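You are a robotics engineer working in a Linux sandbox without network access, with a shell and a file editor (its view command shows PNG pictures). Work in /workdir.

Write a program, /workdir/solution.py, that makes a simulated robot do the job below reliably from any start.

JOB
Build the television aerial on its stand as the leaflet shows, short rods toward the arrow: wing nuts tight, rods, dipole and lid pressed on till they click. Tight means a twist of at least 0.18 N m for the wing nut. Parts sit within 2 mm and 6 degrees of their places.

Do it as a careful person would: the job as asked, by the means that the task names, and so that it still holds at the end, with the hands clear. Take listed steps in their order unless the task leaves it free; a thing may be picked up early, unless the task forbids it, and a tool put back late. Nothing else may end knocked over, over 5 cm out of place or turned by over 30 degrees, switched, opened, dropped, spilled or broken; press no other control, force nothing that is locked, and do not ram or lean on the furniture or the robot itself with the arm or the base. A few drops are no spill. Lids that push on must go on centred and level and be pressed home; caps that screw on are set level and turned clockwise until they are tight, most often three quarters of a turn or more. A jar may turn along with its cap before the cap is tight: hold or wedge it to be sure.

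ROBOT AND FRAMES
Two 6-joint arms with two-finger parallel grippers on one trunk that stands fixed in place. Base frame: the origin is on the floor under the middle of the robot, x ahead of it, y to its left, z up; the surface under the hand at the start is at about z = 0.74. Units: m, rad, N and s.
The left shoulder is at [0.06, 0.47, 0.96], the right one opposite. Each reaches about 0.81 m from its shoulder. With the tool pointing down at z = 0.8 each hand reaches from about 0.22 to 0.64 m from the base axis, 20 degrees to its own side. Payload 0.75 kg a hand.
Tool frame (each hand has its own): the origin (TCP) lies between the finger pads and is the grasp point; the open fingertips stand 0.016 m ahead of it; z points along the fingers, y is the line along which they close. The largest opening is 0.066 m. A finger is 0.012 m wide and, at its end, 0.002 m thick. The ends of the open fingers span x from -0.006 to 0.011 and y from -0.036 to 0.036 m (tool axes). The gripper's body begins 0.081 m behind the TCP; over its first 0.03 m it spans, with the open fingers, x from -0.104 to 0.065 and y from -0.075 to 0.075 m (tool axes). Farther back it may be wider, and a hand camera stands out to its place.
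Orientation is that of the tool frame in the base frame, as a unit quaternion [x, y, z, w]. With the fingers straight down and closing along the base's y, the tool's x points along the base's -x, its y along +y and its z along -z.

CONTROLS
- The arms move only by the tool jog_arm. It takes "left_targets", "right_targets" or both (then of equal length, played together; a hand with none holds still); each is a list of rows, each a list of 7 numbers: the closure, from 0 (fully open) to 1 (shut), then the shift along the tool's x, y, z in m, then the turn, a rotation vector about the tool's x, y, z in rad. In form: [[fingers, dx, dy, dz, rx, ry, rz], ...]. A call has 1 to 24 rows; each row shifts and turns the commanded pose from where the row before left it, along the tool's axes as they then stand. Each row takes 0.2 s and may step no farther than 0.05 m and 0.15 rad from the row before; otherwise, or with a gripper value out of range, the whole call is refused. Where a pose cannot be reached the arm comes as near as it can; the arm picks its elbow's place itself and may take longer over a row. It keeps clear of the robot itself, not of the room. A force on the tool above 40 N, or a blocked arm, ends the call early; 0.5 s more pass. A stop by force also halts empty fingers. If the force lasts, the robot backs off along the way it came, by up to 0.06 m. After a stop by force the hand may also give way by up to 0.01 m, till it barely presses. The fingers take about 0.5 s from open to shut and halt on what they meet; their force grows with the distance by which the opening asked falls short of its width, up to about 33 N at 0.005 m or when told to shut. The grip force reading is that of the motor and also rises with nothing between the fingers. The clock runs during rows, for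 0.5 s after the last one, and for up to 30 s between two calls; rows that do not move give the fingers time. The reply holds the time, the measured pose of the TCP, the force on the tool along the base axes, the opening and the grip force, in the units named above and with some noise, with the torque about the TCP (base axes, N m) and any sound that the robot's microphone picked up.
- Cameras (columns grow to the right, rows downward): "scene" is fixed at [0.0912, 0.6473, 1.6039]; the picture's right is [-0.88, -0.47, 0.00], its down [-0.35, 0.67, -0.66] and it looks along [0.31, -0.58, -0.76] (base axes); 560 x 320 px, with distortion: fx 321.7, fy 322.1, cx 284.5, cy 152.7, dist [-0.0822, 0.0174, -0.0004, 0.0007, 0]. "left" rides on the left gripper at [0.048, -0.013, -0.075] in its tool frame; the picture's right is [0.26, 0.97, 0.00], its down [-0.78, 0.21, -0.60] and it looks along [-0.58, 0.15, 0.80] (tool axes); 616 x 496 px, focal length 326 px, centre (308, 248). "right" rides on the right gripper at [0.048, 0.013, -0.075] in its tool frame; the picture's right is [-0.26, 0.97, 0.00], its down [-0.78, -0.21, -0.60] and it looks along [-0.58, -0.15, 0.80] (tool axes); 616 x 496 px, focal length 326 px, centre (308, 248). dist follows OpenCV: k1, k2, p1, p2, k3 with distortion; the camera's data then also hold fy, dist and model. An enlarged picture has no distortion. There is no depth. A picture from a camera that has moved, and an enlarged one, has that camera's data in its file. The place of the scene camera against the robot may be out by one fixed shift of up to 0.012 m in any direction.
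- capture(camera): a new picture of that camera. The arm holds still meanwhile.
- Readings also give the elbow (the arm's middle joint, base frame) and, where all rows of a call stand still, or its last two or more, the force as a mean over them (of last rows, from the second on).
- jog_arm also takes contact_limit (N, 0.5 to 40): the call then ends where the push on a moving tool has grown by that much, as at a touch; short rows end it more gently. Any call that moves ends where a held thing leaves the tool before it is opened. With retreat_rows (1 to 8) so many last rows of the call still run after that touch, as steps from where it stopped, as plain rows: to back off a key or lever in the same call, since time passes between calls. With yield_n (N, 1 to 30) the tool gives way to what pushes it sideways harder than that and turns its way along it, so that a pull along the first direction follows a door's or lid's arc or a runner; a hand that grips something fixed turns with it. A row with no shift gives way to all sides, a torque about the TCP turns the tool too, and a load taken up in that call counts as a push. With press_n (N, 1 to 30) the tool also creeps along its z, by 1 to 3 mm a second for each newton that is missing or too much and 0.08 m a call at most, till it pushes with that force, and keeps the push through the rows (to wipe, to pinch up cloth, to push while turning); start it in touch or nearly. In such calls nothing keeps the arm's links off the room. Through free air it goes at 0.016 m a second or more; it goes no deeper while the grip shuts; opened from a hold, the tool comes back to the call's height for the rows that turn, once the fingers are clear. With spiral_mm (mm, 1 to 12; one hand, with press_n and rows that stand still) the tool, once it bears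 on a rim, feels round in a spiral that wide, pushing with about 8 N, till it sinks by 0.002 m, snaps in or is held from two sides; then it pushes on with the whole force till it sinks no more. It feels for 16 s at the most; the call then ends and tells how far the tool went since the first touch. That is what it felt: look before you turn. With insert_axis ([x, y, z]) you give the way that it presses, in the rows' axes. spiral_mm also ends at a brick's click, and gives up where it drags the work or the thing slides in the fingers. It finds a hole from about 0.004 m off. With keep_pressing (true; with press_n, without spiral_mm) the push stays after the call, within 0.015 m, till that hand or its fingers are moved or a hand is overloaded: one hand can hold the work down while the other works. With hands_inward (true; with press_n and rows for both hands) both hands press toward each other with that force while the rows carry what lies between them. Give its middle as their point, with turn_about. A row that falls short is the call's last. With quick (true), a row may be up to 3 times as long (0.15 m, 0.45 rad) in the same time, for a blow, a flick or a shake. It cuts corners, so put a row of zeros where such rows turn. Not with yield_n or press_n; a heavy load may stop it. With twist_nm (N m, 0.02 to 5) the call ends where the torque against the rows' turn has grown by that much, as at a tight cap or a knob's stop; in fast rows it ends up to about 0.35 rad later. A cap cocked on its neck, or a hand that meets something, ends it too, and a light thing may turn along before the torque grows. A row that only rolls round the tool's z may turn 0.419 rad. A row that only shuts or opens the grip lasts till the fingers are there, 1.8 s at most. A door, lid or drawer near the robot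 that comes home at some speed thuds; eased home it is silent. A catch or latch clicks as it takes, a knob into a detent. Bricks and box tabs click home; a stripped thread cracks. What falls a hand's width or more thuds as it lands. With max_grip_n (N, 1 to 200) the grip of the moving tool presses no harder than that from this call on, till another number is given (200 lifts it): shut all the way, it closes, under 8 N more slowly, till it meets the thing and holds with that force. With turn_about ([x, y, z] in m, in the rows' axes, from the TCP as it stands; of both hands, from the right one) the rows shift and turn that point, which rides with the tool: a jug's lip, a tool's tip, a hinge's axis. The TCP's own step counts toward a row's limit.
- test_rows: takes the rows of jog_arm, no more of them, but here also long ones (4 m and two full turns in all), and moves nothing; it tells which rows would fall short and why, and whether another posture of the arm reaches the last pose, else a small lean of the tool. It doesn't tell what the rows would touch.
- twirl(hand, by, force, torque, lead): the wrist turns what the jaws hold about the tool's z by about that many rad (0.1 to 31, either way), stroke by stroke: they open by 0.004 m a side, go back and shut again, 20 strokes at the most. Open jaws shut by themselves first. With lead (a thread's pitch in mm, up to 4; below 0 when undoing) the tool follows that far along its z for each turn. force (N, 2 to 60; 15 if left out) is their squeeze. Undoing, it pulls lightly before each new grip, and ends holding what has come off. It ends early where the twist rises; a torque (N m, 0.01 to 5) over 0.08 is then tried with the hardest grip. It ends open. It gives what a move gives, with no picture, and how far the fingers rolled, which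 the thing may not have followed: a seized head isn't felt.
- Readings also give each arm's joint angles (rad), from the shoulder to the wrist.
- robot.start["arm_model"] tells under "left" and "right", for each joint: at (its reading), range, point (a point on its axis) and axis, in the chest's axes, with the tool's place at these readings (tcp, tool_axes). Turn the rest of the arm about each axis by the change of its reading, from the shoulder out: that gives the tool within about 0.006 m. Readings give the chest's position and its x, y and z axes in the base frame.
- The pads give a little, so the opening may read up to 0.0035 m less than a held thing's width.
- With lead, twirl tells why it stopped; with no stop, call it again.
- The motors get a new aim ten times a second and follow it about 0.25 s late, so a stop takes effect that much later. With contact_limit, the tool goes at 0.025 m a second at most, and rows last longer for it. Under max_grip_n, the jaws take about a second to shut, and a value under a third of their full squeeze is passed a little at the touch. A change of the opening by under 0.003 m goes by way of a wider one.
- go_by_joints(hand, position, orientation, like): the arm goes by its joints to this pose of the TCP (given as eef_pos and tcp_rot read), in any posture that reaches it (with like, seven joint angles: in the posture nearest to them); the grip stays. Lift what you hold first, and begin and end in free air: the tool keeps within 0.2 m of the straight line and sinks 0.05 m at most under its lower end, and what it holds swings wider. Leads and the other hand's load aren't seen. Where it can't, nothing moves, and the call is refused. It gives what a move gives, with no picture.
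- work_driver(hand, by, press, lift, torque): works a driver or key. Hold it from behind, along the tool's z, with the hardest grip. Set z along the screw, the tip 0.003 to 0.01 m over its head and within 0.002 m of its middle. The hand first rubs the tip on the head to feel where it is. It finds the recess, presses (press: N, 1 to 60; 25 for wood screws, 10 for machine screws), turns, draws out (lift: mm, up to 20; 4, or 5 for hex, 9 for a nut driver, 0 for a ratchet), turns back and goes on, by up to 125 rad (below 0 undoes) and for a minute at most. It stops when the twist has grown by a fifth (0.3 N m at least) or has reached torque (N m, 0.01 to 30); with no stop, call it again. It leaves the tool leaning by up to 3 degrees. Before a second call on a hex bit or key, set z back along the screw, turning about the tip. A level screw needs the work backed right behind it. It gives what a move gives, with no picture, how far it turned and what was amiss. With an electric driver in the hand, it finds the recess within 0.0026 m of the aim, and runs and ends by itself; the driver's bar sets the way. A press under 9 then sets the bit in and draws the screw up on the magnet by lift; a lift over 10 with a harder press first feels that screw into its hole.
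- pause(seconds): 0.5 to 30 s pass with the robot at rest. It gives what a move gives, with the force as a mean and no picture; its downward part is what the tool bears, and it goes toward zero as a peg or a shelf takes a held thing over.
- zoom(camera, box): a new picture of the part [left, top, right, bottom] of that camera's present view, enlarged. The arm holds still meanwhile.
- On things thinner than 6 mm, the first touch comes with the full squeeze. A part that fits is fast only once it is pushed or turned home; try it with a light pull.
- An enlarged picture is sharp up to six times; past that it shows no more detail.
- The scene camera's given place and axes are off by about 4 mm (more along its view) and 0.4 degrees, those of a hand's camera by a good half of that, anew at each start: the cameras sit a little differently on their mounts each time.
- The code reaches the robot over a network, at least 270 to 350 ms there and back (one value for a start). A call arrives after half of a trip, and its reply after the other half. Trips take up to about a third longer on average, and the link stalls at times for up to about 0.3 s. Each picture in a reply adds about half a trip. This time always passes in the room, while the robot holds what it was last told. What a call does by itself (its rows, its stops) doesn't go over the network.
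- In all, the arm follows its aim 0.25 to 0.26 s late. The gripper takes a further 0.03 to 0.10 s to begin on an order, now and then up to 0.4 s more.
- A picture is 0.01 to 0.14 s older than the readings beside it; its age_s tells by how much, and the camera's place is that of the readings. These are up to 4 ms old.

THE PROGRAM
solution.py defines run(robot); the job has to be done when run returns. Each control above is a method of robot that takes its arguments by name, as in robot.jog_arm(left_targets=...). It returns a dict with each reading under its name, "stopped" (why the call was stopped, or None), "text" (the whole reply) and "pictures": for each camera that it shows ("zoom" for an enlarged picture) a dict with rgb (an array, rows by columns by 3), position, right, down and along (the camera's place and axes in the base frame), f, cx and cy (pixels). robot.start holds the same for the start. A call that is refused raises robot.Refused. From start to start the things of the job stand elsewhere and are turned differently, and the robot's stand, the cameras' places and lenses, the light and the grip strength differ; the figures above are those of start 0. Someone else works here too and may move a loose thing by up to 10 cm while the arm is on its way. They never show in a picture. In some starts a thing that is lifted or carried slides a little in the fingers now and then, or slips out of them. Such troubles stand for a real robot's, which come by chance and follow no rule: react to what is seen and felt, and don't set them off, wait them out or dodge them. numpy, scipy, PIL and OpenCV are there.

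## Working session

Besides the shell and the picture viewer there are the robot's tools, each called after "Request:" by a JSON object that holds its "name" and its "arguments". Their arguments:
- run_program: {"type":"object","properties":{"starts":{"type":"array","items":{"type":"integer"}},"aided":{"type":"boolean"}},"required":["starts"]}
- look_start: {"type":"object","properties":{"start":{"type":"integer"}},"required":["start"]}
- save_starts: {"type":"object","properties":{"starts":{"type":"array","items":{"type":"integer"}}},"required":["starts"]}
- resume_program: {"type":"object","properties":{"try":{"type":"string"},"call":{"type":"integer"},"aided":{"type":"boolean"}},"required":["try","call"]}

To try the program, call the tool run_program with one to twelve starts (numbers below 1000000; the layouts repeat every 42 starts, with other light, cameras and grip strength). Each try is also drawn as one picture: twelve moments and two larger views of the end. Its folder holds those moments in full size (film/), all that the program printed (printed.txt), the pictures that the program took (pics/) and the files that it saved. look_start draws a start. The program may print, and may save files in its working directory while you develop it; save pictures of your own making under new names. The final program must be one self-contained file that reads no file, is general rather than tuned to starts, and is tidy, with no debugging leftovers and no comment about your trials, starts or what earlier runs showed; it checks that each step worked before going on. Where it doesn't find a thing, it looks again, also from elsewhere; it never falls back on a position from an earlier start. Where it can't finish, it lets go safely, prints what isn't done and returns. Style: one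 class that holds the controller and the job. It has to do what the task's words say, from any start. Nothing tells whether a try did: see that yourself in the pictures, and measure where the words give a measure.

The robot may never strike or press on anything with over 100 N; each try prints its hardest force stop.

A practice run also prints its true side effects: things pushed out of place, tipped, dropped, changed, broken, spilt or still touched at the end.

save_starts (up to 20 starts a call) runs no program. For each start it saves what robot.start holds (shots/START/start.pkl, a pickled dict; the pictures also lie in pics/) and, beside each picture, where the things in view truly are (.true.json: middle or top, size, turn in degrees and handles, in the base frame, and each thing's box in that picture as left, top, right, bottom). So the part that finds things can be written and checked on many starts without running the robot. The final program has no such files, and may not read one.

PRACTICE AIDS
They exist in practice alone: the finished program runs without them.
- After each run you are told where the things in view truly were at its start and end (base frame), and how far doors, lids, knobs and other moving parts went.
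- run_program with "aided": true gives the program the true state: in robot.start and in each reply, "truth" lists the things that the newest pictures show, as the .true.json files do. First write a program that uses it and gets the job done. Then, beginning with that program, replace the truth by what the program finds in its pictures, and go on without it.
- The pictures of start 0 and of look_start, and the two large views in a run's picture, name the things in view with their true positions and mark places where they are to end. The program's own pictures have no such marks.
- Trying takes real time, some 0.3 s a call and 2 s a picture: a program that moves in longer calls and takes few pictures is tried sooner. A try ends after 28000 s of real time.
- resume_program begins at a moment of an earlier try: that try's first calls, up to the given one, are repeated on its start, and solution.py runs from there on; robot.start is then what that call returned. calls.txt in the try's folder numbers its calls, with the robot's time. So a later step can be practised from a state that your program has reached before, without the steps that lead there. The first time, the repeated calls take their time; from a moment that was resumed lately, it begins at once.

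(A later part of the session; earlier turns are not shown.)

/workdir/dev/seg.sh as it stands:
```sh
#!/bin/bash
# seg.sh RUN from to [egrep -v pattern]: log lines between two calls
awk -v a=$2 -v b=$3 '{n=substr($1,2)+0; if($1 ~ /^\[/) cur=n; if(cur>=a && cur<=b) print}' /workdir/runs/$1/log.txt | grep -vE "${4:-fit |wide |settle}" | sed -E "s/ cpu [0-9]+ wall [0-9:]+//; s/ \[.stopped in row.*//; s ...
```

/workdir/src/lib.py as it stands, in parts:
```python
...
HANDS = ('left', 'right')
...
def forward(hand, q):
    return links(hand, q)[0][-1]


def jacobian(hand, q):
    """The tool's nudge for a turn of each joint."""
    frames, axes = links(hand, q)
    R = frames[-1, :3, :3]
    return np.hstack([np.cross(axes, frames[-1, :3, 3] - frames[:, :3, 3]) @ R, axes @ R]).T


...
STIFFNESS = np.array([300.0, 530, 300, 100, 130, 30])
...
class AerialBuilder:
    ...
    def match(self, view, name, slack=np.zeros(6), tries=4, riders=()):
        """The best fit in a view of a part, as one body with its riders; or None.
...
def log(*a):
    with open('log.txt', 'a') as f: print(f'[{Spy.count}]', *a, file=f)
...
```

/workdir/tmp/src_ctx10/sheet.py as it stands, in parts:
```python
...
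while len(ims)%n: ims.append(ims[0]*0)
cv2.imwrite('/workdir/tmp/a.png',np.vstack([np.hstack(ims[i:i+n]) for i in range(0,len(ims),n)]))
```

```bash
cd /workdir; for p in "2 705" "9 476" "10 780" "12 651" "7 1118" "19 620" "17 849" "9 1010"; do set -- $p; echo "== $p"; awk -v n=$2 '$1>=n-5 && $1<=n && $2=="jog_arm"' runs/036_start$1/trace.txt | sed -E "s/jog_arm \{'[a-z]+_targets': //; s/\}//; s/, /,/g" | awk '{print $1,$2,$4,$5,$6,$8}' | cut -c1-150; bash dev/seg.sh 036_start$1 $(($2-5)) $(($2+4)) | grep -E "PECK|TRUTH|PLACED" | cut -c1-120; done
```

```text
== 2 705
700 2 [0.4447,0.2486,0.8658] [0.579,0.471,0.0,1.573,-0.14,1.168,-0.934] [-5.2,-1.6,10.8] 0.053
701 2 [0.4448,0.2486,0.8656] [0.581,0.473,0.0,1.571,-0.145,1.171,-0.929] [0.4,-5.2,12.4] 0.053
703 1 [0.444,0.2539,0.8577] [0.574,0.489,0.0,1.576,-0.147,1.171,-0.932] [1.1,-1.4,1.8] 0.066
704 2 [0.4431,0.2531,0.8574] [0.578,0.482,0.0,1.587,-0.154,1.157,-0.935] [6.4,-4.3,-1.8] 0.066
705 4 [0.4445,0.2476,0.8978] [0.586,0.436,0.0,1.515,-0.147,1.274,-0.944] [0.9,-0.1,-4.0] 0.066
[701] PECK dipole [0. 0.] [-2.1 -0.2 -0.5 -0.5 -0.5 -0.] True None
[702] TRUTH {'folded dipole', [0.444, 0.257, 0.852], 94.0, 0, 'foot_top_z': [0.838, 0.866]}
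[707] PLACED dipole True [-0.6 0.1 -0.4 0.5 0.2 0.5] False
[708] TRUTH {'folded dipole', [0.444, 0.257, 0.852], 93.0, 0, 'foot_top_z': [0.838, 0.866]}
== 9 476
471 1 [0.4417,0.1312,0.8715] [0.937,0.452,0.0,1.773,-0.976,0.707,-1.532] [-2.0,0.9,3.0] 0.0427
472 1 [0.4421,0.1308,0.8711] [0.939,0.454,0.0,1.773,-0.984,0.705,-1.524] [-6.4,4.4,7.5] 0.0427
473 2 [0.4419,0.1307,0.8708] [0.939,0.454,0.0,1.773,-0.988,0.705,-1.518] [-4.6,0.5,11.2] 0.0427
474 2 [0.4419,0.1306,0.8705] [0.941,0.456,0.0,1.775,-0.993,0.703,-1.513] [-4.7,-2.2,15.0] 0.0427
476 1 [0.441,0.1331,0.8644] [0.937,0.463,0.0,1.778,-0.984,0.702,-1.518] [-1.3,0.6,8.0] 0.0627
[474] PECK dipole [0. 0.] [-1.2 -0.4 -0.3 -0.4 -0.8 0.1] True None
[475] TRUTH {'folded dipole', [0.46, 0.144, 0.853], 91.0, 3, 'foot_top_z': [0.833, 0.872]}
[480] PLACED dipole True [-0.3 -0.7 -0.1 -0.5 0. 0.3] False
== 10 780
775 2 [0.505,0.1571,0.854] [0.784,0.559,0.0,1.62,-0.831,0.674,-1.705] [2.4,1.1,15.1] 0.043
776 2 [0.5043,0.1575,0.8527] [0.782,0.559,0.0,1.621,-0.827,0.67,-1.702] [0.3,3.1,16.1] 0.0431
777 2 [0.5038,0.1576,0.8522] [0.782,0.559,0.0,1.623,-0.826,0.672,-1.7] [3.2,2.1,18.5] 0.0431
778 2 [0.5031,0.1579,0.8503] [0.782,0.56,0.0,1.625,-0.822,0.67,-1.705] [2.7,3.2,16.3] 0.0435
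780 1 [0.5039,0.1622,0.8494] [0.777,0.56,0.0,1.627,-0.822,0.677,-1.695] [-0.9,6.9,23.2] 0.0606
[778] PECK dipole [0. 0.] [2.8 1.7 -6.3 1.7 -1.2 0.9] True 16.1
[779] TRUTH {'folded dipole', [0.511, 0.147, 0.841], 92.0, 7, 'foot_top_z': [0.824, 0.857]}
[784] PLACED dipole True [0.9 -0.6 -1.7 -0.9 4. -0.1] False
== 12 651
646 1 [0.4221,-0.2083,0.8789] [0.695,0.358,0.0,1.717,-0.188,0.962,-2.262] [-9.5,-5.4,5.6] 0.0086
647 2 [0.4221,-0.2085,0.8786] [0.695,0.36,0.0,1.717,-0.192,0.963,-2.262] [-11.1,-7.0,8.5] 0.0086
648 2 [0.4223,-0.2086,0.8784] [0.696,0.36,0.0,1.717,-0.195,0.962,-2.26] [-8.4,-6.6,11.8] 0.0086
649 2 [0.4223,-0.2088,0.8784] [0.695,0.36,0.0,1.717,-0.194,0.962,-2.264] [-4.8,-4.3,14.0] 0.0086
651 1 [0.4223,-0.2086,0.8719] [0.695,0.374,0.0,1.719,-0.195,0.951,-2.264] [1.3,1.6,2.6] 0.0274
[649] PECK reflector 2 [0. 0.] [-0.6 0.5 0.5 0.7 2.1 0.] True None
[650] TRUTH {'reflector rod', [0.451, -0.198, 0.866], -88.0, 3, 'foot_top_z': [0.851, 0.88]}
[655] PLACED reflector 2 True [-0.2 0. 0.3 0.3 0.7 -0.2] False
== 7 1118
1113 1 [0.5011,-0.1028,0.8651] [0.761,0.737,0.0,1.119,-0.215,1.094,-2.215] [-1.5,-4.4,1.4] 0.013
1114 2 [0.5013,-0.1028,0.8649] [0.759,0.738,0.0,1.121,-0.215,1.093,-2.217] [-0.3,-0.4,8.3] 0.013
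1115 2 [0.5013,-0.1028,0.8649] [0.759,0.737,0.0,1.121,-0.215,1.093,-2.217] [1.3,1.6,10.1] 0.013
1116 2 [0.5014,-0.1029,0.8649] [0.759,0.737,0.0,1.121,-0.215,1.091,-2.217] [-0.3,-0.5,12.9] 0.013
1118 1 [0.4998,-0.1015,0.8624] [0.763,0.742,0.0,1.122,-0.213,1.089,-2.218] [2.4,2.5,7.9] 0.0316
[1116] PECK yellow 1 [0. 0.] [1.6 0.2 -2.5 -0.7 -0. -0.1] True None
[1117] TRUTH {'medium director rod', [0.506, -0.04, 0.85], 88.0, 0, 'foot_top_z': [0.838, 0.861]}
[1122] PLACED yellow 1 True [0.5 0.1 0.8 0.1 -0.4 -0.5] False
== 19 620
615 2 [0.5079,0.2029,0.8843] [0.548,0.667,0.0,1.157,-0.026,1.325,2.131] [9.9,-7.2,12.4] 0.053
616 2 [0.5079,0.2024,0.8841] [0.548,0.667,0.0,1.159,-0.024,1.323,2.131] [10.0,-7.1,16.6] 0.053
618 1 [0.5023,0.2084,0.8678] [0.545,0.693,0.0,1.169,-0.026,1.335,2.133] [2.3,-1.7,3.4] 0.0658
619 2 [0.5023,0.2082,0.8676] [0.545,0.691,0.0,1.171,-0.026,1.333,2.131] [5.7,-4.5,-2.1] 0.0658
620 4 [0.5027,0.2077,0.907] [0.545,0.661,0.0,1.089,-0.026,1.449,2.135] [-0.9,1.0,-3.3] 0.0658
[616] PECK lid [0. 0.] [-1. -0.5 0.5 0.5 -0.3 -0.3] True 5.5
[617] TRUTH {'dipole lid', [0.507, 0.201, 0.872], -89.0, 0, 'foot_top_z': [0.86, 0.884]}
[622] PLACED lid True [-0.3 0.5 1.9 -0. 1. 0.1] False
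[623] TRUTH {'dipole lid', [0.507, 0.201, 0.873], -89.0, 0, 'foot_top_z': [0.861, 0.885]}
== 17 849
844 2 [0.4376,0.2967,0.9471] [0.546,0.333,0.0,1.525,-0.248,1.438,-2.485] [0.0,0.4,12.6] 0.0083
845 2 [0.4376,0.2966,0.9469] [0.546,0.333,0.0,1.525,-0.246,1.438,-2.485] [-1.5,0.5,13.6] 0.0083
846 2 [0.4376,0.2966,0.9468] [0.546,0.335,0.0,1.525,-0.246,1.438,-2.484] [1.5,-1.1,15.8] 0.0083
848 2 [0.4375,0.2969,0.9467] [0.546,0.335,0.0,1.525,-0.248,1.44,-2.475] [-0.9,1.4,-2.9] 0.0082
849 2 [0.4371,0.2975,0.964] [0.548,0.323,0.0,1.487,-0.248,1.499,-2.484] [-0.1,0.1,-3.4] 0.0082
[846] PECK reflector 2 [0. 0.] [1.7 -0.1 -3.6 5.8 -1.1 0.6] False 11.1
[847] TRUTH {'reflector rod', [0.46, 0.326, 0.899], -89.0, 0, 'foot_top_z': [0.888, 0.911]}
[847] TRUTH {'reflector rod', [0.463, 0.299, 0.946], -96.0, 29, 'foot_top_z': [0.868, 1.025]}
[847] TRUTH {'reflector rod', [0.459, 0.35, 0.865], -89.0, 0, 'foot_top_z': [0.854, 0.877]}
== 9 1010
1005 2 [0.4461,0.1891,0.9514] [0.674,0.405,0.0,1.375,-0.11,1.309,0.635] [1.0,-0.4,24.3] 0.0087
1006 2 [0.4454,0.1898,0.9506] [0.674,0.405,0.0,1.379,-0.11,1.312,0.637] [-1.4,2.0,23.5] 0.0092
1007 2 [0.4418,0.1933,0.9452] [0.672,0.405,0.0,1.395,-0.108,1.312,0.641] [-5.8,5.4,24.2] 0.009
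1009 2 [0.4415,0.1939,0.9479] [0.672,0.4,0.0,1.396,-0.11,1.316,0.642] [5.0,-4.6,0.0] 0.0087
1010 3 [0.4413,0.1941,0.973] [0.67,0.382,0.0,1.339,-0.105,1.391,0.632] [-0.9,0.4,-3.3] 0.0086
[1007] PECK reflector 1 [0. 0.] [6.6 5.1 -13.1 3.2 -2. 0.4] False 1.5
[1008] TRUTH {'reflector rod', [0.461, 0.243, 0.865], 91.0, 0, 'foot_top_z': [0.854, 0.877]}
[1008] TRUTH {'reflector rod', [0.461, 0.219, 0.899], 91.0, 0, 'foot_top_z': [0.888, 0.911]}
[1008] TRUTH {'reflector rod', [0.462, 0.195, 0.946], -113.0, 47, 'foot_top_z': [0.842, 1.05]}
```

```bash
cd /workdir; cat > dev/sg.sh <<'EOF'
#!/bin/bash
# compact variant of seg.sh
W=400 bash /workdir/dev/seg.sh "$@" | sed -E "s/ M \[[^]]*\]//; s/ lag \[[^]]*\]//; s/ w ([0-9.]+) [0-9.]+/ w\1/; s/, 'foot_top_z'.*//; s/, /,/g; s/reply jog_arm None//; s/(room -?[0-9.]{6})[0-9]+/\1/" | cut -c1-${WW:-130}
EOF
bash dev/sg.sh 036_start17 805 846 "fit |wide |settle|travel|TRUTH.*(0.899|0.865)"; bash dev/sg.sh 036_start9 948 1007 "fit |wide |settle|travel|TRUTH.*(0.899|0.865)|push"
```

```text
[805] TRUTH {'reflector rod',[0.459,0.326,0.9],-89.0,0
[805] TRUTH {'reflector rod',[0.459,0.35,0.866],-89.0,0
[805] CHECKPOINT done reflector 1 t 1539.4
[805] WAY reflector 2 left 2.5 direct (0,0)
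[807] take reflector 2 left change [0.5 -0.1 0.3 -0.2 0.2 1.1] opening 0.024 lean 15
[811] grasp error [-0.2 -0.4 0.3 -0.2 0.2 0.1]
[812] gripped F [-9.6,-0.4,1.0] w0.0086 tool [604.3 438.4 774.2]
[813] mount reflector 2 left cost 0.2 ['bracket','reflector 1','lid','reflector 3']
[813] vantages [(0.27,[0.0,0.0,0.0]),(0.42,[30.0,1.0,0.0]),(0.43,[1.0,-30.0,0.0]),(0.43,[0.0,0.0,25.0])] plain 0.27
[817] doubt [0.3 0.4 0.4 0.8 0.6 0.4]
[819] doubt [0.2 0.3 0.3 0.6 0.5 0.3] lean 14 room 0.0116 in hand [-0. -1.7 1.3 -1. -1.1 -0.1]
[819] CHECKPOINT hover reflector 2 t 1577.7
[822] lower [0.4 -0.9 9.4 0. 0.2 0.2] F [-1.8,0.6,1.9] w0.0086 tool [430.9 300. 959.]
[823] lower [0.6 -1.1 9.3 0. 0.2 0.2] F [0.1,-0.2,4.8] w0.0086 tool [431.2 300.2 958.9]
[824] lower [0.5 -1.1 9. 0.1 0.2 -0.1] F [-2.1,1.2,6.1] w0.0086 tool [431.2 300.2 958.6]
[825] lower [0.4 -0.8 8.1 0.3 0.1 -0.1] F [-1.2,0.8,8.7] w0.0086 tool [431. 300.1 957.8]
[825] PECK reflector 2 [0. 0.] [0.4 -0.8 8.1 0.3 0.1 -0.1] False None
[826] TRUTH {'reflector rod',[0.462,0.302,0.943],-90.0,2
[835] lower [0.5 0.6 8.2 5.3 -0.8 -0.] F [-1.9,1.9,0.8] w0.0086 tool [432.5 299.3 958.3]
[836] lower [0.7 0.6 7.2 5.4 -0.8 0.1] F [-3.8,1.3,3.0] w0.0086 tool [432.5 299.4 957.3]
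[837] lower [0.5 -0.3 6.9 5.2 -0.8 0.2] F [-3.8,0.7,7.7] w0.0086 tool [433.3 299.2 956.9]
[838] push F [-2.4,0.5,10.0] w0.0086 tool [434.1 298.8 956.9]
[839] push F [-1.8,0.2,8.9] w0.0086 tool [434.2 298.9 955.4]
[840] push F [-0.9,0.1,8.6] w0.0086 tool [434.4 298.8 953.6]
[841] push F [-1.0,0.3,9.1] w0.0086 tool [434.3 299.2 951.5]
[842] push F [1.1,-0.2,10.2] w0.0087 tool [433.9 299.3 950.1]
[843] push F [-1.6,2.7,9.6] w0.0087 tool [433.3 300.2 947.1]
[844] push F [0.0,0.4,12.6] w0.0083 tool [433.4 300.2 947.]
[845] push F [-1.5,0.5,13.6] w0.0083 tool [433.3 300.1 946.8]
[846] push F [1.5,-1.1,15.8] w0.0083 tool [433.4 300.1 946.7]
[846] PECK reflector 2 [0. 0.] [1.7 -0.1 -3.6 5.8 -1.1 0.6] False 11.1
[948] TRUTH {'reflector rod',[0.46,0.243,0.866],91.0,0
[948] TRUTH {'reflector rod',[0.46,0.219,0.9],91.0,0
[948] CHECKPOINT done reflector 3 t 1693.8
[948] WAY reflector 1 left 2.8 direct (0,0)
[951] take reflector 1 left change [0.5 0.3 -0. -0.2 0.5 -0.2] opening 0.024 lean 16
[955] grasp error [-1.1 0.3 -0.3 0.2 -0.2 0.1]
[956] gripped F [-3.9,1.7,2.5] w0.0086 tool [422.2 337.9 776.3]
[957] mount reflector 1 left cost 0.2 ['bracket','reflector 3','reflector 2','balun']
[957] vantages [(0.5,[0.0,0.0,0.0]),(0.55,[30.0,0.0,0.0]),(0.62,[-0.0,30.0,0.0]),(0.65,[30.0,30.0,0.0])] plain 0.5
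[960] doubt [0.6 1. 0.7 0.9 1.4 0.3]
[962] doubt [0.4 0.9 0.6 0.7 1.1 0.3]
[964] doubt [0.4 0.8 0.6 0.6 0.8 0.2]
[967] doubt [0.3 0.8 0.6 0.5 0.7 0.2] lean 16 room 0.0088 in hand [-1.1 1.1 -0.4 -0.8 1.4 -0.4]
[967] CHECKPOINT hover reflector 1 t 1743.7
[969] lower [1.2 0.6 10.6 0.1 0.3 0.1] F [-0.6,0.7,1.4] w0.0086 tool [436.3 191.7 963.2]
[970] lower [1.1 0.5 6.5 0.4 0.1 0.1] F [-0.9,1.8,2.4] w0.0086 tool [436.5 191.5 959.2]
[971] lower [0.8 0.2 6.1 0.4 0.1 0.1] F [-6.3,2.6,4.9] w0.0086 tool [436.9 191.2 958.8]
[972] lower [-1.7 0.2 1.5 0.5 0. -0.1] F [-4.6,2.6,3.1] w0.0086 tool [437. 188.7 954.3]
[973] lower [-2.1 0.2 1.2 0.5 0.2 -0.] F [-2.5,-0.5,5.3] w0.0086 tool [437. 188.4 954.]
[974] lower [-1.5 0.3 0.9 0.3 -0.2 -0.] F [-4.3,-0.6,5.9] w0.0086 tool [436.8 188.7 953.6]
[975] lower [-0.3 0.9 -1.2 0.4 -0.9 -0.] F [-6.7,0.7,7.6] w0.0087 tool [436.3 189.6 951.5]
[984] PECK reflector 1 [0. 0.] [2.7 4.4 -12.7 1.6 -1.6 0.2] False None
[985] TRUTH {'reflector rod',[0.456,0.197,0.937],-92.0,30
[991] lower [-0.2 -0.9 6.3 0.4 -0.4 -0.] F [-5.3,4.0,-2.5] w0.0086 tool [445.8 187.9 963.]
[992] lower [-0. -1.1 4.7 0.5 -0.5 0.] F [-3.0,2.3,-1.3] w0.0086 tool [446.1 188. 961.4]
[993] lower [-0.6 0.2 1.4 1.2 -0.6 -0.1] F [-3.5,2.1,-1.4] w0.0086 tool [445.2 187.4 958.3]
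[994] lower [0.1 -0.6 -0. 1.1 -0.8 0.2] F [-1.0,0.7,1.6] w0.0086 tool [446. 187.9 956.9]
[995] lower [0.7 -0.4 -4.8 1.6 -1.1 0.2] F [-4.9,4.1,-1.0] w0.0086 tool [446.1 188.3 952.2]
[996] lower [0.2 -0.9 -4.9 1.5 -1.1 -0.] F [-3.9,2.9,3.9] w0.0086 tool [446.5 187.9 952.1]
[997] lower [-0.2 -1. -4.9 1.7 -0.9 0.1] F [-5.6,3.9,4.3] w0.0086 tool [446.7 187.6 952.2]
[998] lower [-0.4 -1.1 -5.1 1.7 -0.9 -0.3] F [-5.2,3.5,7.3] w0.0086 tool [446.8 187.4 952.]
[1007] PECK reflector 1 [0. 0.] [6.6 5.1 -13.1 3.2 -2. 0.4] False 1.5
```

```bash
cd /workdir; cat > dev/q2.py <<'EOF'
import sys, os, glob, re as _re
os.chdir('/workdir/tmp')
exec(open('/workdir/src/lib.py').read())
for s in (2,17,12,19,9):
  for hand in HANDS:
    T=[]
    for l in open(f'/workdir/runs/036_start{s}/trace.txt'):
        if 'jog_arm' in l and hand in l and 'quick' in l and 'twist' not in l:
            v=[np.array(eval(x)) for x in _re.findall(r'\[[^\]]*\]',l)]
            q=np.delete(v[1],2); R=forward(hand,q)[:3,:3]
            T.append(jacobian(hand,q).T@np.r_[R.T@v[2],R.T@v[3]])
    T=np.array(T)/STIFFNESS*1e3
    if len(T)>20: print(s,hand,len(T),' '.join(f'[{np.percentile(T[:,j],10):.1f} {np.median(T[:,j]):.1f} {np.percentile(T[:,j],90):.1f}]' for j in range(6)))
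# stiffness: lag changes against torque changes
X=[];Y=[]
for s in (2,17,12,19,9):
    tr={int(l.split()[0]):l for l in open(f'/workdir/runs/036_start{s}/trace.txt') if 'jog_arm' in l}
    last=None
    for l in open(f'/workdir/runs/036_start{s}/log.txt'):
        m=_re.match(r'\[(\d+)\] (lower|push).* lag \[([^\]]*)\]',l)
        if m:
            n=int(m[1]); lag=np.array([float(x) for x in m[3].split()]); t=tr[n]; hand='left' if 'left' in t else 'right'
            v=[np.array(eval(x)) for x in _re.findall(r'\[[^\]]*\]',t)]; q=np.delete(v[1],2); R=forward(hand,q)[:3,:3]
            tau=jacobian(hand,q).T@np.r_[R.T@v[2],R.T@v[3]]
            if last and last[0]==n-1: X.append(lag-last[1]); Y.append(tau-last[2])
            last=n,lag,tau
X=np.array(X)*1e-3;Y=np.array(Y)
for j in range(6):
    k=(X[:,j]@Y[:,j])/(X[:,j]@X[:,j]); print(j,'K',round(k),'resid',(Y[:,j]-k*X[:,j]).std().round(3),'x sd',(X[:,j].std()*1e3).round(1), 'corr', np.corrcoef(X[:,j],Y[:,j])[0,1].round(2))
EOF
python3 dev/q2.py
```

```text
2 left 144 [-1.2 -0.1 1.0] [-1.9 -0.0 1.5] [-5.1 -1.0 6.8] [-1.9 0.2 1.6] [-9.1 0.2 9.5] [-1.2 0.1 1.3]
2 right 25 [-0.8 0.6 1.9] [-0.9 0.0 2.2] [-6.4 -3.3 8.4] [-2.9 0.9 2.6] [-10.3 -2.3 14.6] [-0.9 0.3 1.6]
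17 left 150 [-1.3 -0.2 1.3] [-2.0 -0.4 1.7] [-7.0 -2.2 7.9] [-1.2 -0.0 1.4] [-10.2 -0.8 11.1] [-1.1 0.3 1.4]
17 right 52 [-1.3 -0.1 0.9] [-2.4 -0.3 2.2] [-6.5 -2.9 8.7] [-1.5 -0.1 1.9] [-9.6 -1.2 15.7] [-1.2 0.0 0.9]
12 left 113 [-1.2 0.1 1.3] [-2.3 -0.2 2.3] [-6.4 -2.3 8.2] [-1.4 0.3 1.7] [-9.4 -1.0 12.0] [-0.9 0.2 1.3]
12 right 114 [-1.1 0.1 1.0] [-1.9 -0.4 1.5] [-6.5 -2.4 7.3] [-1.6 0.0 1.8] [-10.6 -0.3 11.4] [-1.1 0.0 0.9]
19 left 162 [-1.6 0.1 1.6] [-2.2 -0.2 2.4] [-6.3 -1.8 8.2] [-1.8 0.1 1.6] [-9.7 -0.8 13.8] [-0.9 0.1 1.1]
19 right 52 [-3.0 0.1 2.0] [-2.3 0.1 1.8] [-7.6 -2.4 7.3] [-2.2 0.3 2.7] [-10.4 -0.4 13.4] [-1.1 -0.0 1.3]
9 left 145 [-1.4 0.1 1.6] [-2.2 -0.4 1.9] [-6.6 -2.1 7.2] [-1.6 0.1 1.7] [-9.8 -0.8 11.0] [-1.1 0.1 1.3]
9 right 53 [-1.6 0.1 2.0] [-1.5 0.3 1.7] [-5.6 1.5 7.1] [-1.6 0.3 1.8] [-8.7 0.5 12.4] [-0.8 0.2 1.0]
0 K 73 resid 0.445 x sd 1.0 corr 0.16
1 K 243 resid 1.145 x sd 3.2 corr 0.42
2 K 184 resid 1.333 x sd 2.5 corr 0.16
3 K 22 resid 0.187 x sd 3.2 corr 0.34
4 K 63 resid 0.616 x sd 4.1 corr 0.38
5 K 3 resid 0.041 x sd 4.0 corr 0.24
```

```bash
cd /workdir; for s in 2 9 10 12 17 19; do echo "== $s"; bash dev/sg.sh 036_start$s 0 2000 | grep -E "(WAY|mount|PECK|PLACED|hover) (lid|balun)|TRUTH \{'(dipole lid|balun)|heard" | awk '/balun|lid/{f=1} /reflector/{f=0} f' | sed -E "s/CHECKPOINT.*//; s/TRUTH \{'[a-z ]*',/T /; s/PECK (lid|balun)/P/; s/ (False|None)//g" | grep -v "^\[[0-9]*\] $" | head -34 | tr '\n' ' ' | cut -c1-1900; echo; done
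```

```text
== 2
[738] WAY balun left 2.5 direct (0,0) [747] mount balun left cost 0.2 ['dipole','boom'] [761] P [0. 0.] [0.5 1.4 6.9 0.4 0.1 -0.1] [762] T [0.448,0.257,0.876],94.0,0 [771] P [0. 0.] [-0.6 -0.5 6. -0.4 0.2 0.3] 0.5 [772] T [0.446,0.257,0.875],94.0,1 [784] P [0. -1.2] [0.4 -0.8 5.8 -0.2 1.2 0.2] 1.0 [785] T [0.445,0.257,0.871],94.0,2 [796] P [0. 1.2] [-0.5 2. 7.2 -1. 0.5 0.] -0.4 [797] T [0.448,0.257,0.876],94.0,2 [808] P [-1.2 0.] [-0.9 -0.1 6.7 -0.6 0.9 -0.1] 0.1 [809] T [0.446,0.257,0.876],94.0,2 [820] P [1.2 0.] [0.7 1. 7.3 -1.3 0.7 0.2] -0.4 [821] T [0.448,0.256,0.876],94.0,2 [833] P [-1.2 -1.2] [-0.8 -0.9 1.1 -1. 0.3 0.1] 5.6 [834] T [0.446,0.257,0.87],94.0,2 [839] PLACED balun True [0. -0.2 -1.6 -1.1 -3.7 0.6] [840] T [0.445,0.257,0.87],94.0,0 [840] WAY lid right 3.6 staged (0,0) [858] WAY lid left 0.5 direct (0,0) [870] WAY lid left 3.9 direct (0,0) [881] mount lid left cost 2.2 ['dipole','balun','boom'] [900]  ['heard: snap,pop'] [904] P [0. 0.] [-0.6 2.6 -1.7 0.2 -0.7 -0.9] [905] T [0.444,0.258,0.872],93.0,1 [924] P [0. 0.] [0.1 3.8 -1.6 0.2 0.8 -1.2] -0.2 [925] T [0.443,0.259,0.872],93.0,1 [943] P [0. -1.2] [0.1 -4. 7.8 -2.3 -1.4 -0.] -8.5 [944] T [0.45,0.26,0.881],93.0,1 [964] P [0. 1.2] [-0.9 0.1 -1.7 -0.5 -1.3 -0.2] 0.3 [965] T [0.447,0.258,0.872],93.0,2 [984] P [-1.2 0.] [-0.2 1.6 -1.7 0.4 -1.7 -0.8] 0.2 [985] T [0.446,0.259,0.872],92.0,1 [987]  ['heard: pop'] 

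== 9
[511] WAY balun right 3.9 staged (0,0) [530] WAY balun left 0.0 direct (0,0) [542] mount balun left cost 0.0 ['dipole','boom'] [553] P [0. 0.] [0.5 0. 5.2 0.6 -0.7 0.1] [554] T [0.46,0.145,0.874],91.0,2 [566] P [0. 0.] [-0.2 -0.2 5.7 1.4 -2.3 0.1] -0.1 [567] T [0.46,0.144,0.875],90.0,1 [579] P [0. -1.2] [-0. -1.9 6.3 0.8 -0.8 0.4] -1.0 [580] T [0.462,0.145,0.875],91.0,2 [593] P [0. 1.2] [-0.2 0.4 1.5 1. -1.3 0.2] 4.0 [594] T [0.46,0.144,0.87],91.0,2 [599] PLACED balun True [1.4 0.6 -4.8 1.5 1.4 -0.8] [600] T [0.459,0.145,0.87],90.0,0 [600] WAY lid right 3.6 staged (0,0) [618] WAY lid left 0.5 direct (0,0) [629] mount lid left cost 0.0 ['dipole','balun','boom'] [645]  ['heard: snap,pop'] [651] P [0. 0.] [-0.4 0.2 0.2 -0.2 -0.1 0.2] [652] T [0.46,0.144,0.872],91.0,0 [670] P [0. 0.] [-0.2 0.1 6.5 -0.4 0.3 0.1] -6.0 [671] T [0.46,0.149,0.878],92.0,1 [689] P [0. -1.2] [-1.6 -3.5 8.7 -0.4 0.6 0.4] -9.0 [690] T [0.464,0.149,0.881],92.0,1 [709] P [0. 1.2] [-1.2 0.7 5.3 -0.2 -0.5 0.1] -5.7 [710] T [0.46,0.15,0.878],91.0,1 [728] P [-1.2 0.] [-1.8 -0. 5.5 0.5 -0.4 -0.1] -5.7 [729] T [0.461,0.151,0.878],91.0,1 [747] P [1.2 0.] [0.2 -0. 4.8 0.3 0.5 -0.1] -5.4 [748] T [0.461,0.155,0.878],91.0,1 [766] P [-1.2 -1.2] [-1.8 -1.3 8.1 -0.4 0. 0.1] -8.7 [767] T [0.462,0.154,0.881],91.0,1 [784] P [1.2 1.2] [1. 0.1 5.2 1.1 0.1 0.5] -5.4 [785] T [0.461,0.158,0.878],92.0,1 [801] P [1.2 -1.2] [0.7 -2.3 8.2 0.2 -0.1 0.2] -8.3 

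== 10
[826] WAY balun right 4.1 staged (0,0) [847] WAY balun left 0.1 direct (0,0) [859] mount balun left cost 0.1 ['dipole','boom','bracket'] [872] P [0. 0.] [-0.7 -0.1 6.9 0.3 -0.2 -0.3] [873] T [0.513,0.148,0.868],91.0,3 [884] P [0. 0.] [0.1 -1.1 4.9 -0. 0.7 0.] 1.9 [885] T [0.514,0.149,0.866],92.0,4 [897] P [0. -1.2] [-1. -2.6 3. 2.1 -3.8 -0.1] 7.1 [898] T [0.516,0.148,0.861],91.0,3 [903] PLACED balun True [-0.1 -0.1 -1.4 -0.1 2.8 -0.4] [904] T [0.517,0.149,0.861],89.0,6 [904] WAY lid right 6.3 staged (0,0) [909] WAY lid right 7.1 staged (0,0) [911] WAY lid right 5.8 staged (0,0) [933] WAY lid right 4.1 staged (0,0) [951] WAY lid left 0.6 direct (0,0) [963] mount lid left cost 0.1 ['dipole','balun','boom','bracket'] [971]  ['heard: pop'] [972]  ['heard: snap'] [973]  ['heard: snap'] [976]  ['heard: pop'] [981] P [0. 0.] [-2.5 -0.8 -4.5 0. 0.1 0.4] [982] T [0.512,0.15,0.859],92.0,8 [984]  ['heard: pop'] [987]  ['heard: snap'] [989]  ['heard: snap,pop'] [995] P [0. 0.] [-2.1 -4.3 -5.4 -0.6 -2.4 -0.2] 0.8 [996] T [0.511,0.151,0.859],90.0,9 [1014] P [0. -1.2] [-1.5 -2.3 -5.9 -0.7 0.2 -0.3] 1.6 [1015] T [0.512,0.151,0.859],90.0,9 [1022]  ['heard: pop,snap'] [1026] P [0. 1.2] [-0.6 1.6 -1.8 -0.4 -1.4 0.3] True -1.4 [1027] T [0.516,0.15,0.862],91.0,8 [1032] PLACED lid True [-0.2 -0.3 1.4 0. -1. -0.1] True 

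== 12
[517] WAY balun right 0.1 direct (0,0) [527] mount balun right cost 0.0 ['dipole','boom'] [541] P [0. 0.] [0.3 0.3 2.1 -0.4 -0. 0.2] [542] T [0.448,-0.099,0.871],92.0,2 [547] PLACED balun True [1.2 0.9 1.5 -1.1 0.1 -0.5] [548] T [0.447,-0.099,0.87],92.0,0 [548] WAY lid right 0.6 direct (0,0) [557] mount lid right cost 0.0 ['dipole','balun','boom'] [572]  ['heard: snap'] [573] P [0. 0.] [-0.4 0.2 0.6 0.3 -0.5 0.2] True [574] T [0.447,-0.099,0.872],92.0,1 [579] PLACED lid True [0.1 0.3 0.7 -0.2 0.1 -0.3] True [580] T [0.447,-0.099,0.872],92.0,0 [646]  ['heard: snap'] [651]  ['heard: pop'] [666]  ['heard: snap'] [667]  ['heard: pop'] [676]  ['heard: snap'] [727]  ['heard: snap'] [774]  ['heard: snap'] [1008]  ['heard: snap'] [1061]  ['heard: snap'] [1127]  ['heard: snap'] [1181]  ['heard: snap'] 

== 17
[598] WAY balun right 5.0 staged (0,0) [616] WAY balun left 0.0 direct (0,0) [627] mount balun left cost 0.0 ['dipole','boom'] [639] P [0. 0.] [0.9 0. 1.5 -0.5 1.4 -0.] [640] T [0.462,0.25,0.871],-89.0,3 [645] PLACED balun True [-0.6 0.3 2. 1.1 -0.1 -2.3] [646] T [0.461,0.25,0.87],-89.0,0 [646] WAY lid right 6.1 staged (0,0) [663] WAY lid left 0.5 direct (0,0) [674] mount lid left cost 0.0 ['dipole','balun','boom'] [690]  ['heard: snap'] [690] P [0. 0.] [-0.3 -0.2 0.8 -0.1 -0.4 -0.] True [691] T [0.461,0.25,0.872],-89.0,1 [696] PLACED lid True [0.2 0.2 1.1 0. 1.1 -0.2] True [697] T [0.461,0.25,0.872],-89.0,0 [720]  ['heard: snap'] [796]  ['heard: snap'] [849]  ['heard: pop'] [1042]  ['heard: snap'] [1091]  ['heard: snap'] [1124]  ['heard: snap'] [1156]  ['heard: snap'] [1191]  ['heard: snap'] [1222]  ['heard: snap'] [1258]  ['heard: snap'] 

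== 19
[511] WAY balun right 5.9 staged (0,0) [531] WAY balun left 0.0 direct (0,0) [543] mount balun left cost 0.0 ['dipole','boom'] [554] P [0. 0.] [-0.2 1. 1.1 -1.3 -0.1 0.1] [555] T [0.507,0.2,0.871],-90.0,4 [560] PLACED balun True [1.8 0. -3.7 1.1 1.1 -1.] [561] T [0.507,0.2,0.87],-90.0,0 [561] WAY lid right 8.0 staged (0,0) [580] WAY lid left 0.5 direct (0,0) [592] mount lid left cost 0.0 ['dipole','balun','boom'] [600] P [0. 0.] [-1.1 -0.5 6.5 1. -0.2 -0.3] [601] T [0.507,0.201,0.876],-90.0,2 [603]  ['heard: pop'] [611]  ['heard: snap'] [615]  ['heard: snap,pop'] [616]  ['heard: snap'] [616] P [0. 0.] [-1. -0.5 0.5 0.5 -0.3 -0.3] True 5.5 [617] T [0.507,0.201,0.872],-89.0,0 [620]  ['heard: pop'] [622] PLACED lid True [-0.3 0.5 1.9 -0. 1. 0.1] [623] T [0.507,0.201,0.873],-89.0,0 [625] WAY lid left 0.5 direct (0,0) [636] mount lid left cost 0.0 ['dipole','balun','boom'] [648] P [0. 0.] [-0.5 0.9 6.3 -0.5 1. -0.] [649] T [0.507,0.213,0.878],91.0,1 [668] P [0. 0.] [-0.5 2. 5.4 0.2 0.9 0.1] 0.6 [669] T [0.507,0.215,0.878],91.0,1 [686] P [0. -1.2] [-2.3 0.8 5.6 -1.6 0.6 -0.1] 0.8 [687] T [0.507,0.22,0.878],91.0,2 [703] P [0. 1.2] [0. 1.4 5.5 0.4 1.1 0.2] 0.3 [704] T [0.507,0.219,0.878],91.0,1 [721] P [-1.2 0.] [-2.8 1.5 5.3 -0.8 -0.5 0.6] 0.8 [722] T [0.507,0.227,0.878],92.0,1 [724]  ['heard: pop'] 
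```

```bash
cd /workdir; for p in "2 889 905" "9 637 652" "19 596 617" "12 564 574" "17 681 691"; do set -- $p; echo "== $1"; W=400 bash dev/seg.sh 036_start$1 $2 $3 "fit |wide |settle|travel|CHECK" | sed -E "s/ lag \[[^]]*\]//; s/ w ([0-9.]+) [0-9.]+//; s/, 'foot_top_z'.*//; s/, /,/g; s/reply jog_arm None//" | cut -c1-120; done
```

```text
== 2
[892] lower [0.1 0.6 6. 0.2 -0. -0.3] F [-1.7,0.4,2.1] M [0.14,0.0,0.12] tool [433.6 258.5 887.3]
[893] lower [-0.7 0.1 4.9 0.1 0.2 -0.3] F [-3.0,1.7,3.9] M [0.14,0.03,0.1] tool [434.1 257.8 886.2]
[894] lower [-0.9 -0.5 4. -0. 0.5 0.1] F [-4.5,-0.5,5.7] M [0.1,0.14,0.1] tool [434.7 257.6 885.2]
[895] lower [-1.2 -0.1 2. 0.1 -0.1 -0.4] F [-8.0,-0.2,9.9] M [0.09,0.03,0.07] tool [434.4 257.2 883.3]
[896] push F [-3.7,1.1,9.6] M [0.02,-0.29,-0.01] tool [434.1 256.9 882.7]
[897] push F [-2.6,-1.8,10.2] M [-0.03,-0.21,-0.06] tool [434. 256.8 882.7]
[898] push F [-1.5,-1.8,9.7] M [-0.03,-0.3,-0.09] tool [433.3 256.9 882.]
[899] push F [-0.7,-5.7,14.6] M [0.22,-0.25,0.17] tool [433.5 257.1 881.4]
[900]  ['heard: snap,pop']
[900] push F [1.2,-3.9,14.4] M [-0.09,-0.23,-0.25] tool [432. 256.8 880.1]
[901] push F [1.0,-4.5,17.4] M [-0.01,-0.32,-0.04] tool [432. 257. 879.9]
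[902] push F [3.7,-4.3,21.1] M [-0.19,-0.43,-0.23] tool [431.8 257.1 879.8]
[903] push F [3.0,-7.1,21.9] M [0.1,-0.2,-0.08] tool [431.7 257.2 879.8]
[904] push F [5.4,-7.7,27.0] M [0.04,-0.43,0.03] tool [431.6 257.4 879.6]
[904] PECK lid [0. 0.] [-0.6 2.6 -1.7 0.2 -0.7 -0.9] False None
[905] TRUTH {'dipole lid',[0.444,0.258,0.872],93.0,1
== 9
[640] lower [-0.4 1.2 6.1 0. 0.3 0.2] F [-2.0,1.6,1.2] M [-0.07,-0.01,-0.03] tool [456.1 145. 889.6]
[641] lower [0.4 0.9 3.7 0.1 -0.1 -0.1] F [-1.3,-1.0,1.6] M [0.06,0.18,0.03] tool [456.4 145.6 887.3]
[642] lower [-0.2 0.6 2.1 -0.1 -0.1 -0.2] F [-4.0,0.7,4.7] M [0.15,0.27,0.0] tool [456.7 145. 885.7]
[643] lower [-0.4 0.4 1.8 -0.2 -0.1 -0.] F [-5.7,2.6,8.9] M [0.22,0.38,-0.04] tool [456.8 144.8 885.3]
[644] push F [-3.5,1.3,13.1] M [0.16,0.33,-0.09] tool [456.9 144.8 884.8]
[645]  ['heard: snap,pop']
[645] push F [-5.9,3.4,15.3] M [0.2,0.19,-0.05] tool [456.5 144.9 884.]
[646] push F [-5.9,2.6,13.6] M [0.15,0.13,0.03] tool [456.6 144.7 884.1]
[647] push F [-4.0,1.7,17.0] M [0.11,0.17,-0.02] tool [456.7 144.7 883.9]
[648] push F [-2.3,-0.5,20.2] M [0.21,0.14,-0.02] tool [456.8 144.7 883.9]
[649] push F [0.2,-1.7,22.2] M [0.06,0.2,-0.07] tool [456.9 144.7 883.8]
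[650] push F [-2.5,-0.1,20.8] M [0.02,0.08,-0.03] tool [456.8 144.7 883.8]
[651] push F [-0.4,-2.1,26.4] M [-0.02,0.05,-0.08] tool [456.9 144.7 883.7]
[651] PECK lid [0. 0.] [-0.4 0.2 0.2 -0.2 -0.1 0.2] False None
[652] TRUTH {'dipole lid',[0.46,0.144,0.872],91.0,0
== 19
[597] doubt [0.2 0.2 0.3 0.3 0.3 0.2] lean 1 room 0.0024489240867528426 in hand [0.7 -0.2 2.3 -0.6 -0.9 -0.3]
[598] lower [-0.4 -1.2 8.5 0.6 -0.2 -0.] F [2.5,-1.1,2.5] M [0.1,0.1,-0.04] tool [508.8 204.5 892.5]
[599] lower [-0.8 -0.8 7.2 0.9 -0.2 0.2] F [-3.2,1.3,3.8] M [-0.19,-0.32,0.0] tool [508.5 204. 891.2]
[600] lower [-1.1 -0.5 6.5 1. -0.2 -0.3] F [2.9,-4.2,8.7] M [-0.12,-0.03,-0.01] tool [508.3 203.8 890.4]
[600] PECK lid [0. 0.] [-1.1 -0.5 6.5 1. -0.2 -0.3] False None
[601] TRUTH {'dipole lid',[0.507,0.201,0.876],-90.0,2
[603]  ['heard: pop']
[608] lower [0. 0.3 7.7 0.5 -0.2 0.2] F [-3.6,1.5,2.5] M [0.01,0.07,-0.04] tool [507.2 204.8 891.8]
[609] lower [-0.7 -0.8 6.4 0.2 -0.1 0.] F [-0.5,-1.1,4.4] M [0.0,0.16,0.0] tool [508.2 204.1 890.5]
[610] lower [-0.7 -1. 6.2 0.2 -0.1 0.] F [0.1,-0.1,7.5] M [-0.28,-0.13,0.0] tool [508.3 204.2 890.2]
[611]  ['heard: snap']
[611] push F [-0.4,-0.9,6.9] M [-0.21,-0.22,-0.03] tool [507.7 204.5 889.7]
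[612] push F [6.5,-4.7,8.4] M [-0.01,0.01,0.06] tool [507.6 203.8 886.1]
[613] push F [1.8,-2.4,7.6] M [-0.19,-0.23,0.09] tool [507.5 203.8 885.8]
[614] push F [3.5,-4.1,10.4] M [-0.25,-0.2,0.05] tool [507.5 203.8 885.6]
[615]  ['heard: snap,pop']
[615] push F [9.9,-7.2,12.4] M [0.05,-0.25,-0.02] tool [508. 204.2 884.7]
[616]  ['heard: snap']
[616] push F [10.0,-7.1,16.6] M [-0.18,-0.31,0.01] tool [508. 203.7 884.6]
[616] PECK lid [0. 0.] [-1. -0.5 0.5 0.5 -0.3 -0.3] True 5.5
[617] TRUTH {'dipole lid',[0.507,0.201,0.872],-89.0,0
== 12
[567] lower [-0.5 -0.7 6.2 -0.3 -0.3 0.] F [-1.7,-2.1,1.8] M [-0.07,0.11,0.01] tool [446.4 -99.4 891.8]
[568] lower [-0.3 -0.2 5.4 -0.1 -0.4 -0.] F [-2.4,-2.6,4.8] M [-0.18,0.13,0.02] tool [446. -99.2 890.9]
[569] lower [-0.4 0. 2.3 0.1 -0.4 -0.1] F [-2.5,-3.1,4.6] M [-0.13,0.13,0.0] tool [445.8 -99.3 887.9]
[570] lower [-0.3 -0.2 2. 0.3 -0.6 -0.] F [-5.6,-6.8,6.8] M [-0.19,0.0,0.0] tool [446.1 -99.3 887.6]
[571] lower [-0. -0.3 1.6 0.2 -0.6 -0.] F [-1.1,-2.2,13.1] M [-0.32,0.07,0.02] tool [446.2 -99. 887.1]
[572]  ['heard: snap']
[572] push F [-4.4,-2.9,11.4] M [-0.13,-0.39,-0.02] tool [445.7 -99.3 886.3]
[573] push F [-1.4,-1.2,17.6] M [-0.23,-0.29,0.01] tool [445.7 -99.4 886.2]
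[573] PECK lid [0. 0.] [-0.4 0.2 0.6 0.3 -0.5 0.2] True None
[574] TRUTH {'dipole lid',[0.447,-0.099,0.872],92.0,1
== 17
[684] lower [-0.4 -1. 6.9 -0.5 0. 0.] F [-3.4,2.0,2.8] M [0.09,0.18,-0.03] tool [461.7 245.4 893.8]
[685] lower [-0.4 -0.4 6. -0.3 -0. 0.] F [-3.4,1.9,2.7] M [-0.09,0.01,-0.02] tool [461.2 245.3 892.9]
[686] lower [-0.6 0.2 4.6 -0.1 -0. -0.2] F [-4.1,-0.3,3.5] M [-0.04,0.02,-0.04] tool [460.7 245.2 891.4]
[687] lower [-0.3 0.2 2. 0.1 -0.2 0.1] F [-5.2,0.4,6.2] M [-0.06,0.12,0.0] tool [460.8 245.3 888.9]
[688] lower [-0.3 0. 1.8 0. -0.3 0.1] F [-4.2,1.3,11.6] M [0.09,0.3,-0.05] tool [460.9 245.4 888.6]
[689] push F [-6.6,0.7,13.9] M [0.01,0.19,-0.03] tool [461.1 245.3 888.1]
[690]  ['heard: snap']
[690] push F [-10.8,3.8,14.2] M [-0.26,-0.53,-0.15] tool [461.1 245.3 887.7]
[690] PECK lid [0. 0.] [-0.3 -0.2 0.8 -0.1 -0.4 -0.] True None
[691] TRUTH {'dipole lid',[0.461,0.25,0.872],-89.0,1
```

```bash
cd /workdir; ls runs/036_start9/fit | awk '$1>="0630" && $1<="0760"' | tr '\n' ' '; bash dev/seg.sh 036_start9 629 700 "lower|push|settle|travel|TRUTH" | cut -c1-110 | sed 's/score //; s/share //' | head -60
```

```text
0633.jpg 0635.jpg 0656.jpg 0675.jpg 0694.jpg 0714.jpg 0733.jpg 0752.jpg [629] mount lid left cost 0.0 ['dipole', 'balun', 'boom']
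[629] vantages [(0.31, [0.0, 0.0, 0.0]), (0.37, [30.0, 1.0, 0.0]), (0.42, [0.0, 0.0, 25.0]), (0.44, [-30.0, -1
[633] fit lid ok 0.63 odd 0.4 1.00 away [-0.2 0.2 -0.1 0.9 -1.3 -0.3]
[633] wide lid ok 0.63 odd 0.0 1.00 away [-0.2 0.2 -0.1 0.9 -1.3 -0.3]
[633] fit boom+ ok 0.55 odd 0.3 0.68 away [0.5 0.4 0.1 0.1 -0.1 -0.]
[633] wide boom+ ok 0.55 odd 0.1 0.68 away [0.4 0.5 0.1 0. -0.1 0.]
[633] fit dipole ok 0.58 odd 0.8 0.67 away [0. 0. -0.4 0. 0.1 -0.1]
[633] fit balun none
[633] fit boom ok 0.84 odd 0.8 0.23 away [0.1 0.2 0.3 -0. -0. 0.1]
[633] doubt [0.3 0.3 0.3 0.4 0.4 0.2]
[635] fit lid ok 0.67 odd 0.4 1.00 away [-0.1 -0. 0.1 -0.1 0.1 0.]
[635] wide lid ok 0.67 odd 0.0 1.00 away [-0.1 -0. 0.1 -0.1 0.1 0.]
[635] fit boom+ ok 0.51 odd 0.5 0.61 away [0. 0.2 0.2 0.1 0.1 0.]
[635] wide boom+ ok 0.53 odd 0.2 0.60 away [0. 0.2 0.2 0.1 0. 0.1]
[635] fit dipole ok 0.57 odd 0.2 0.54 away [0. -0.1 -0.1 -0. 0. 0.]
[635] fit balun none
[635] fit boom ok 0.85 odd 0.3 0.21 away [0. -0. 0.2 0. -0. 0.]
[635] doubt [0.2 0.2 0.3 0.3 0.3 0.2] lean 1 room 0.0025106486470449097 in hand [-1.4 0.2 2.1 0.8 -0.8 -0.3]
[635] CHECKPOINT hover lid t 1278.2
[645] reply jog_arm None ['heard: snap, pop']
[651] PECK lid [0. 0.] [-0.4 0.2 0.2 -0.2 -0.1 0.2] False None
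[656] fit lid ok 0.68 odd 0.7 1.00 away [0.2 -0. 0.1 -0. -0.6 0.1]
[656] wide lid ok 0.68 odd 0.0 1.00 away [0.2 -0. 0.1 -0.1 -0.7 0.1]
[656] fit boom+ ok 0.42 odd 13.8 0.59 away [-2.8 -0.1 -1.3 0.1 0. 0.]
[656] wide boom+ ok 0.44 odd 3.1 0.59 away [-2.9 -0.2 -1.3 0.2 -0. -0.1]
[656] fit dipole ok 0.54 odd 9.6 0.43 away [1.3 -0.2 0.5 -0.1 -0.1 0.5]
[656] fit balun none
[656] fit boom ok 0.76 odd 2.7 0.24 away [0.1 -0.6 0.6 0.1 -0.1 -0.2]
[670] PECK lid [0. 0.] [-0.2 0.1 6.5 -0.4 0.3 0.1] False -6.0
[675] fit lid ok 0.68 odd 0.0 1.00 away [0. -0. 0. -0. -0. 0.]
[675] wide lid ok 0.69 odd 0.0 1.00 away [0. -0. 0. -0. -0. 0.]
[675] fit boom+ ok 0.41 odd 7.6 0.60 away [-1.7 0.4 0.5 0.2 0.3 -0.1]
[675] wide boom+ ok 0.42 odd 4.2 0.59 away [-1.5 0.5 1.6 -0.1 0.1 -0.1]
[675] fit dipole ok 0.51 odd 1.3 0.49 away [0.4 -0.1 0.3 -0.1 -0. 0.]
[675] fit balun none
[675] fit boom ok 0.79 odd 1.4 0.29 away [0. -0.2 0. 0. -0. -0.2]
[689] PECK lid [0. -1.2] [-1.6 -3.5 8.7 -0.4 0.6 0.4] False -9.0
[694] fit lid ok 0.65 odd 0.7 1.00 away [0.2 0. 0. 0.1 0.3 0.2]
[694] wide lid ok 0.67 odd 0.1 1.00 away [0.3 0. 0.1 0.1 -1.2 0.2]
[694] fit boom+ ok 0.41 odd 6.7 0.58 away [-2.1 0.2 0.3 0. 0.1 0.1]
[694] wide boom+ ok 0.42 odd 0.4 0.59 away [-2.1 0.4 0.2 0. 0.1 0.2]
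[694] fit dipole ok 0.52 odd 2.7 0.50 away [0.6 -0.1 0.1 -0.1 -0.1 0.2]
[694] fit balun none
[694] fit boom ok 0.82 odd 0.9 0.23 away [-0. -0.3 -0.1 0. -0. -0.1]
```

```bash
cd /workdir; ls runs/036_start2/fit | awk '$1>="0880" && $1<="1006"' | tr '\n' ' '; cat > dev/mont.py <<'EOF'
import sys, cv2, numpy as np
# mont.py cols crop(x0,y0,x1,y1) scale files...
cols=int(sys.argv[1]); x0,y0,x1,y1=map(int,sys.argv[2].split(',')); sc=float(sys.argv[3]); ims=[]
for f in sys.argv[4:]:
    im=cv2.imread(f)[y0:y1,x0:x1]; im=cv2.resize(im,None,fx=sc,fy=sc,interpolation=cv2.INTER_CUBIC if sc>1 else cv2.INTER_AREA)
    cv2.putText(im,f.split('start')[-1].replace('/fit','').replace('/pics','')[:-4],(4,14),0,0.5,(0,255,0),1); ims.append(im)
while len(ims)%cols: ims.append(ims[0]*0)
cv2.imwrite('/workdir/tmp/a.png',np.vstack([np.hstack(ims[i:i+cols]) for i in range(0,len(ims),cols)]))
EOF
rm -f tmp/a.png; python3 dev/mont.py 3 0,0,616,496 0.8 runs/036_start9/fit/{0635,0656,0752}.jpg $(ls runs/036_start2/fit/* | awk -F/ '$NF>="0885" && $NF<="0935"' | head -3)
```

```text
0884.jpg 0887.jpg 0909.jpg 0929.jpg 0948.jpg 0969.jpg 0989.jpg 1004.jpg 
```

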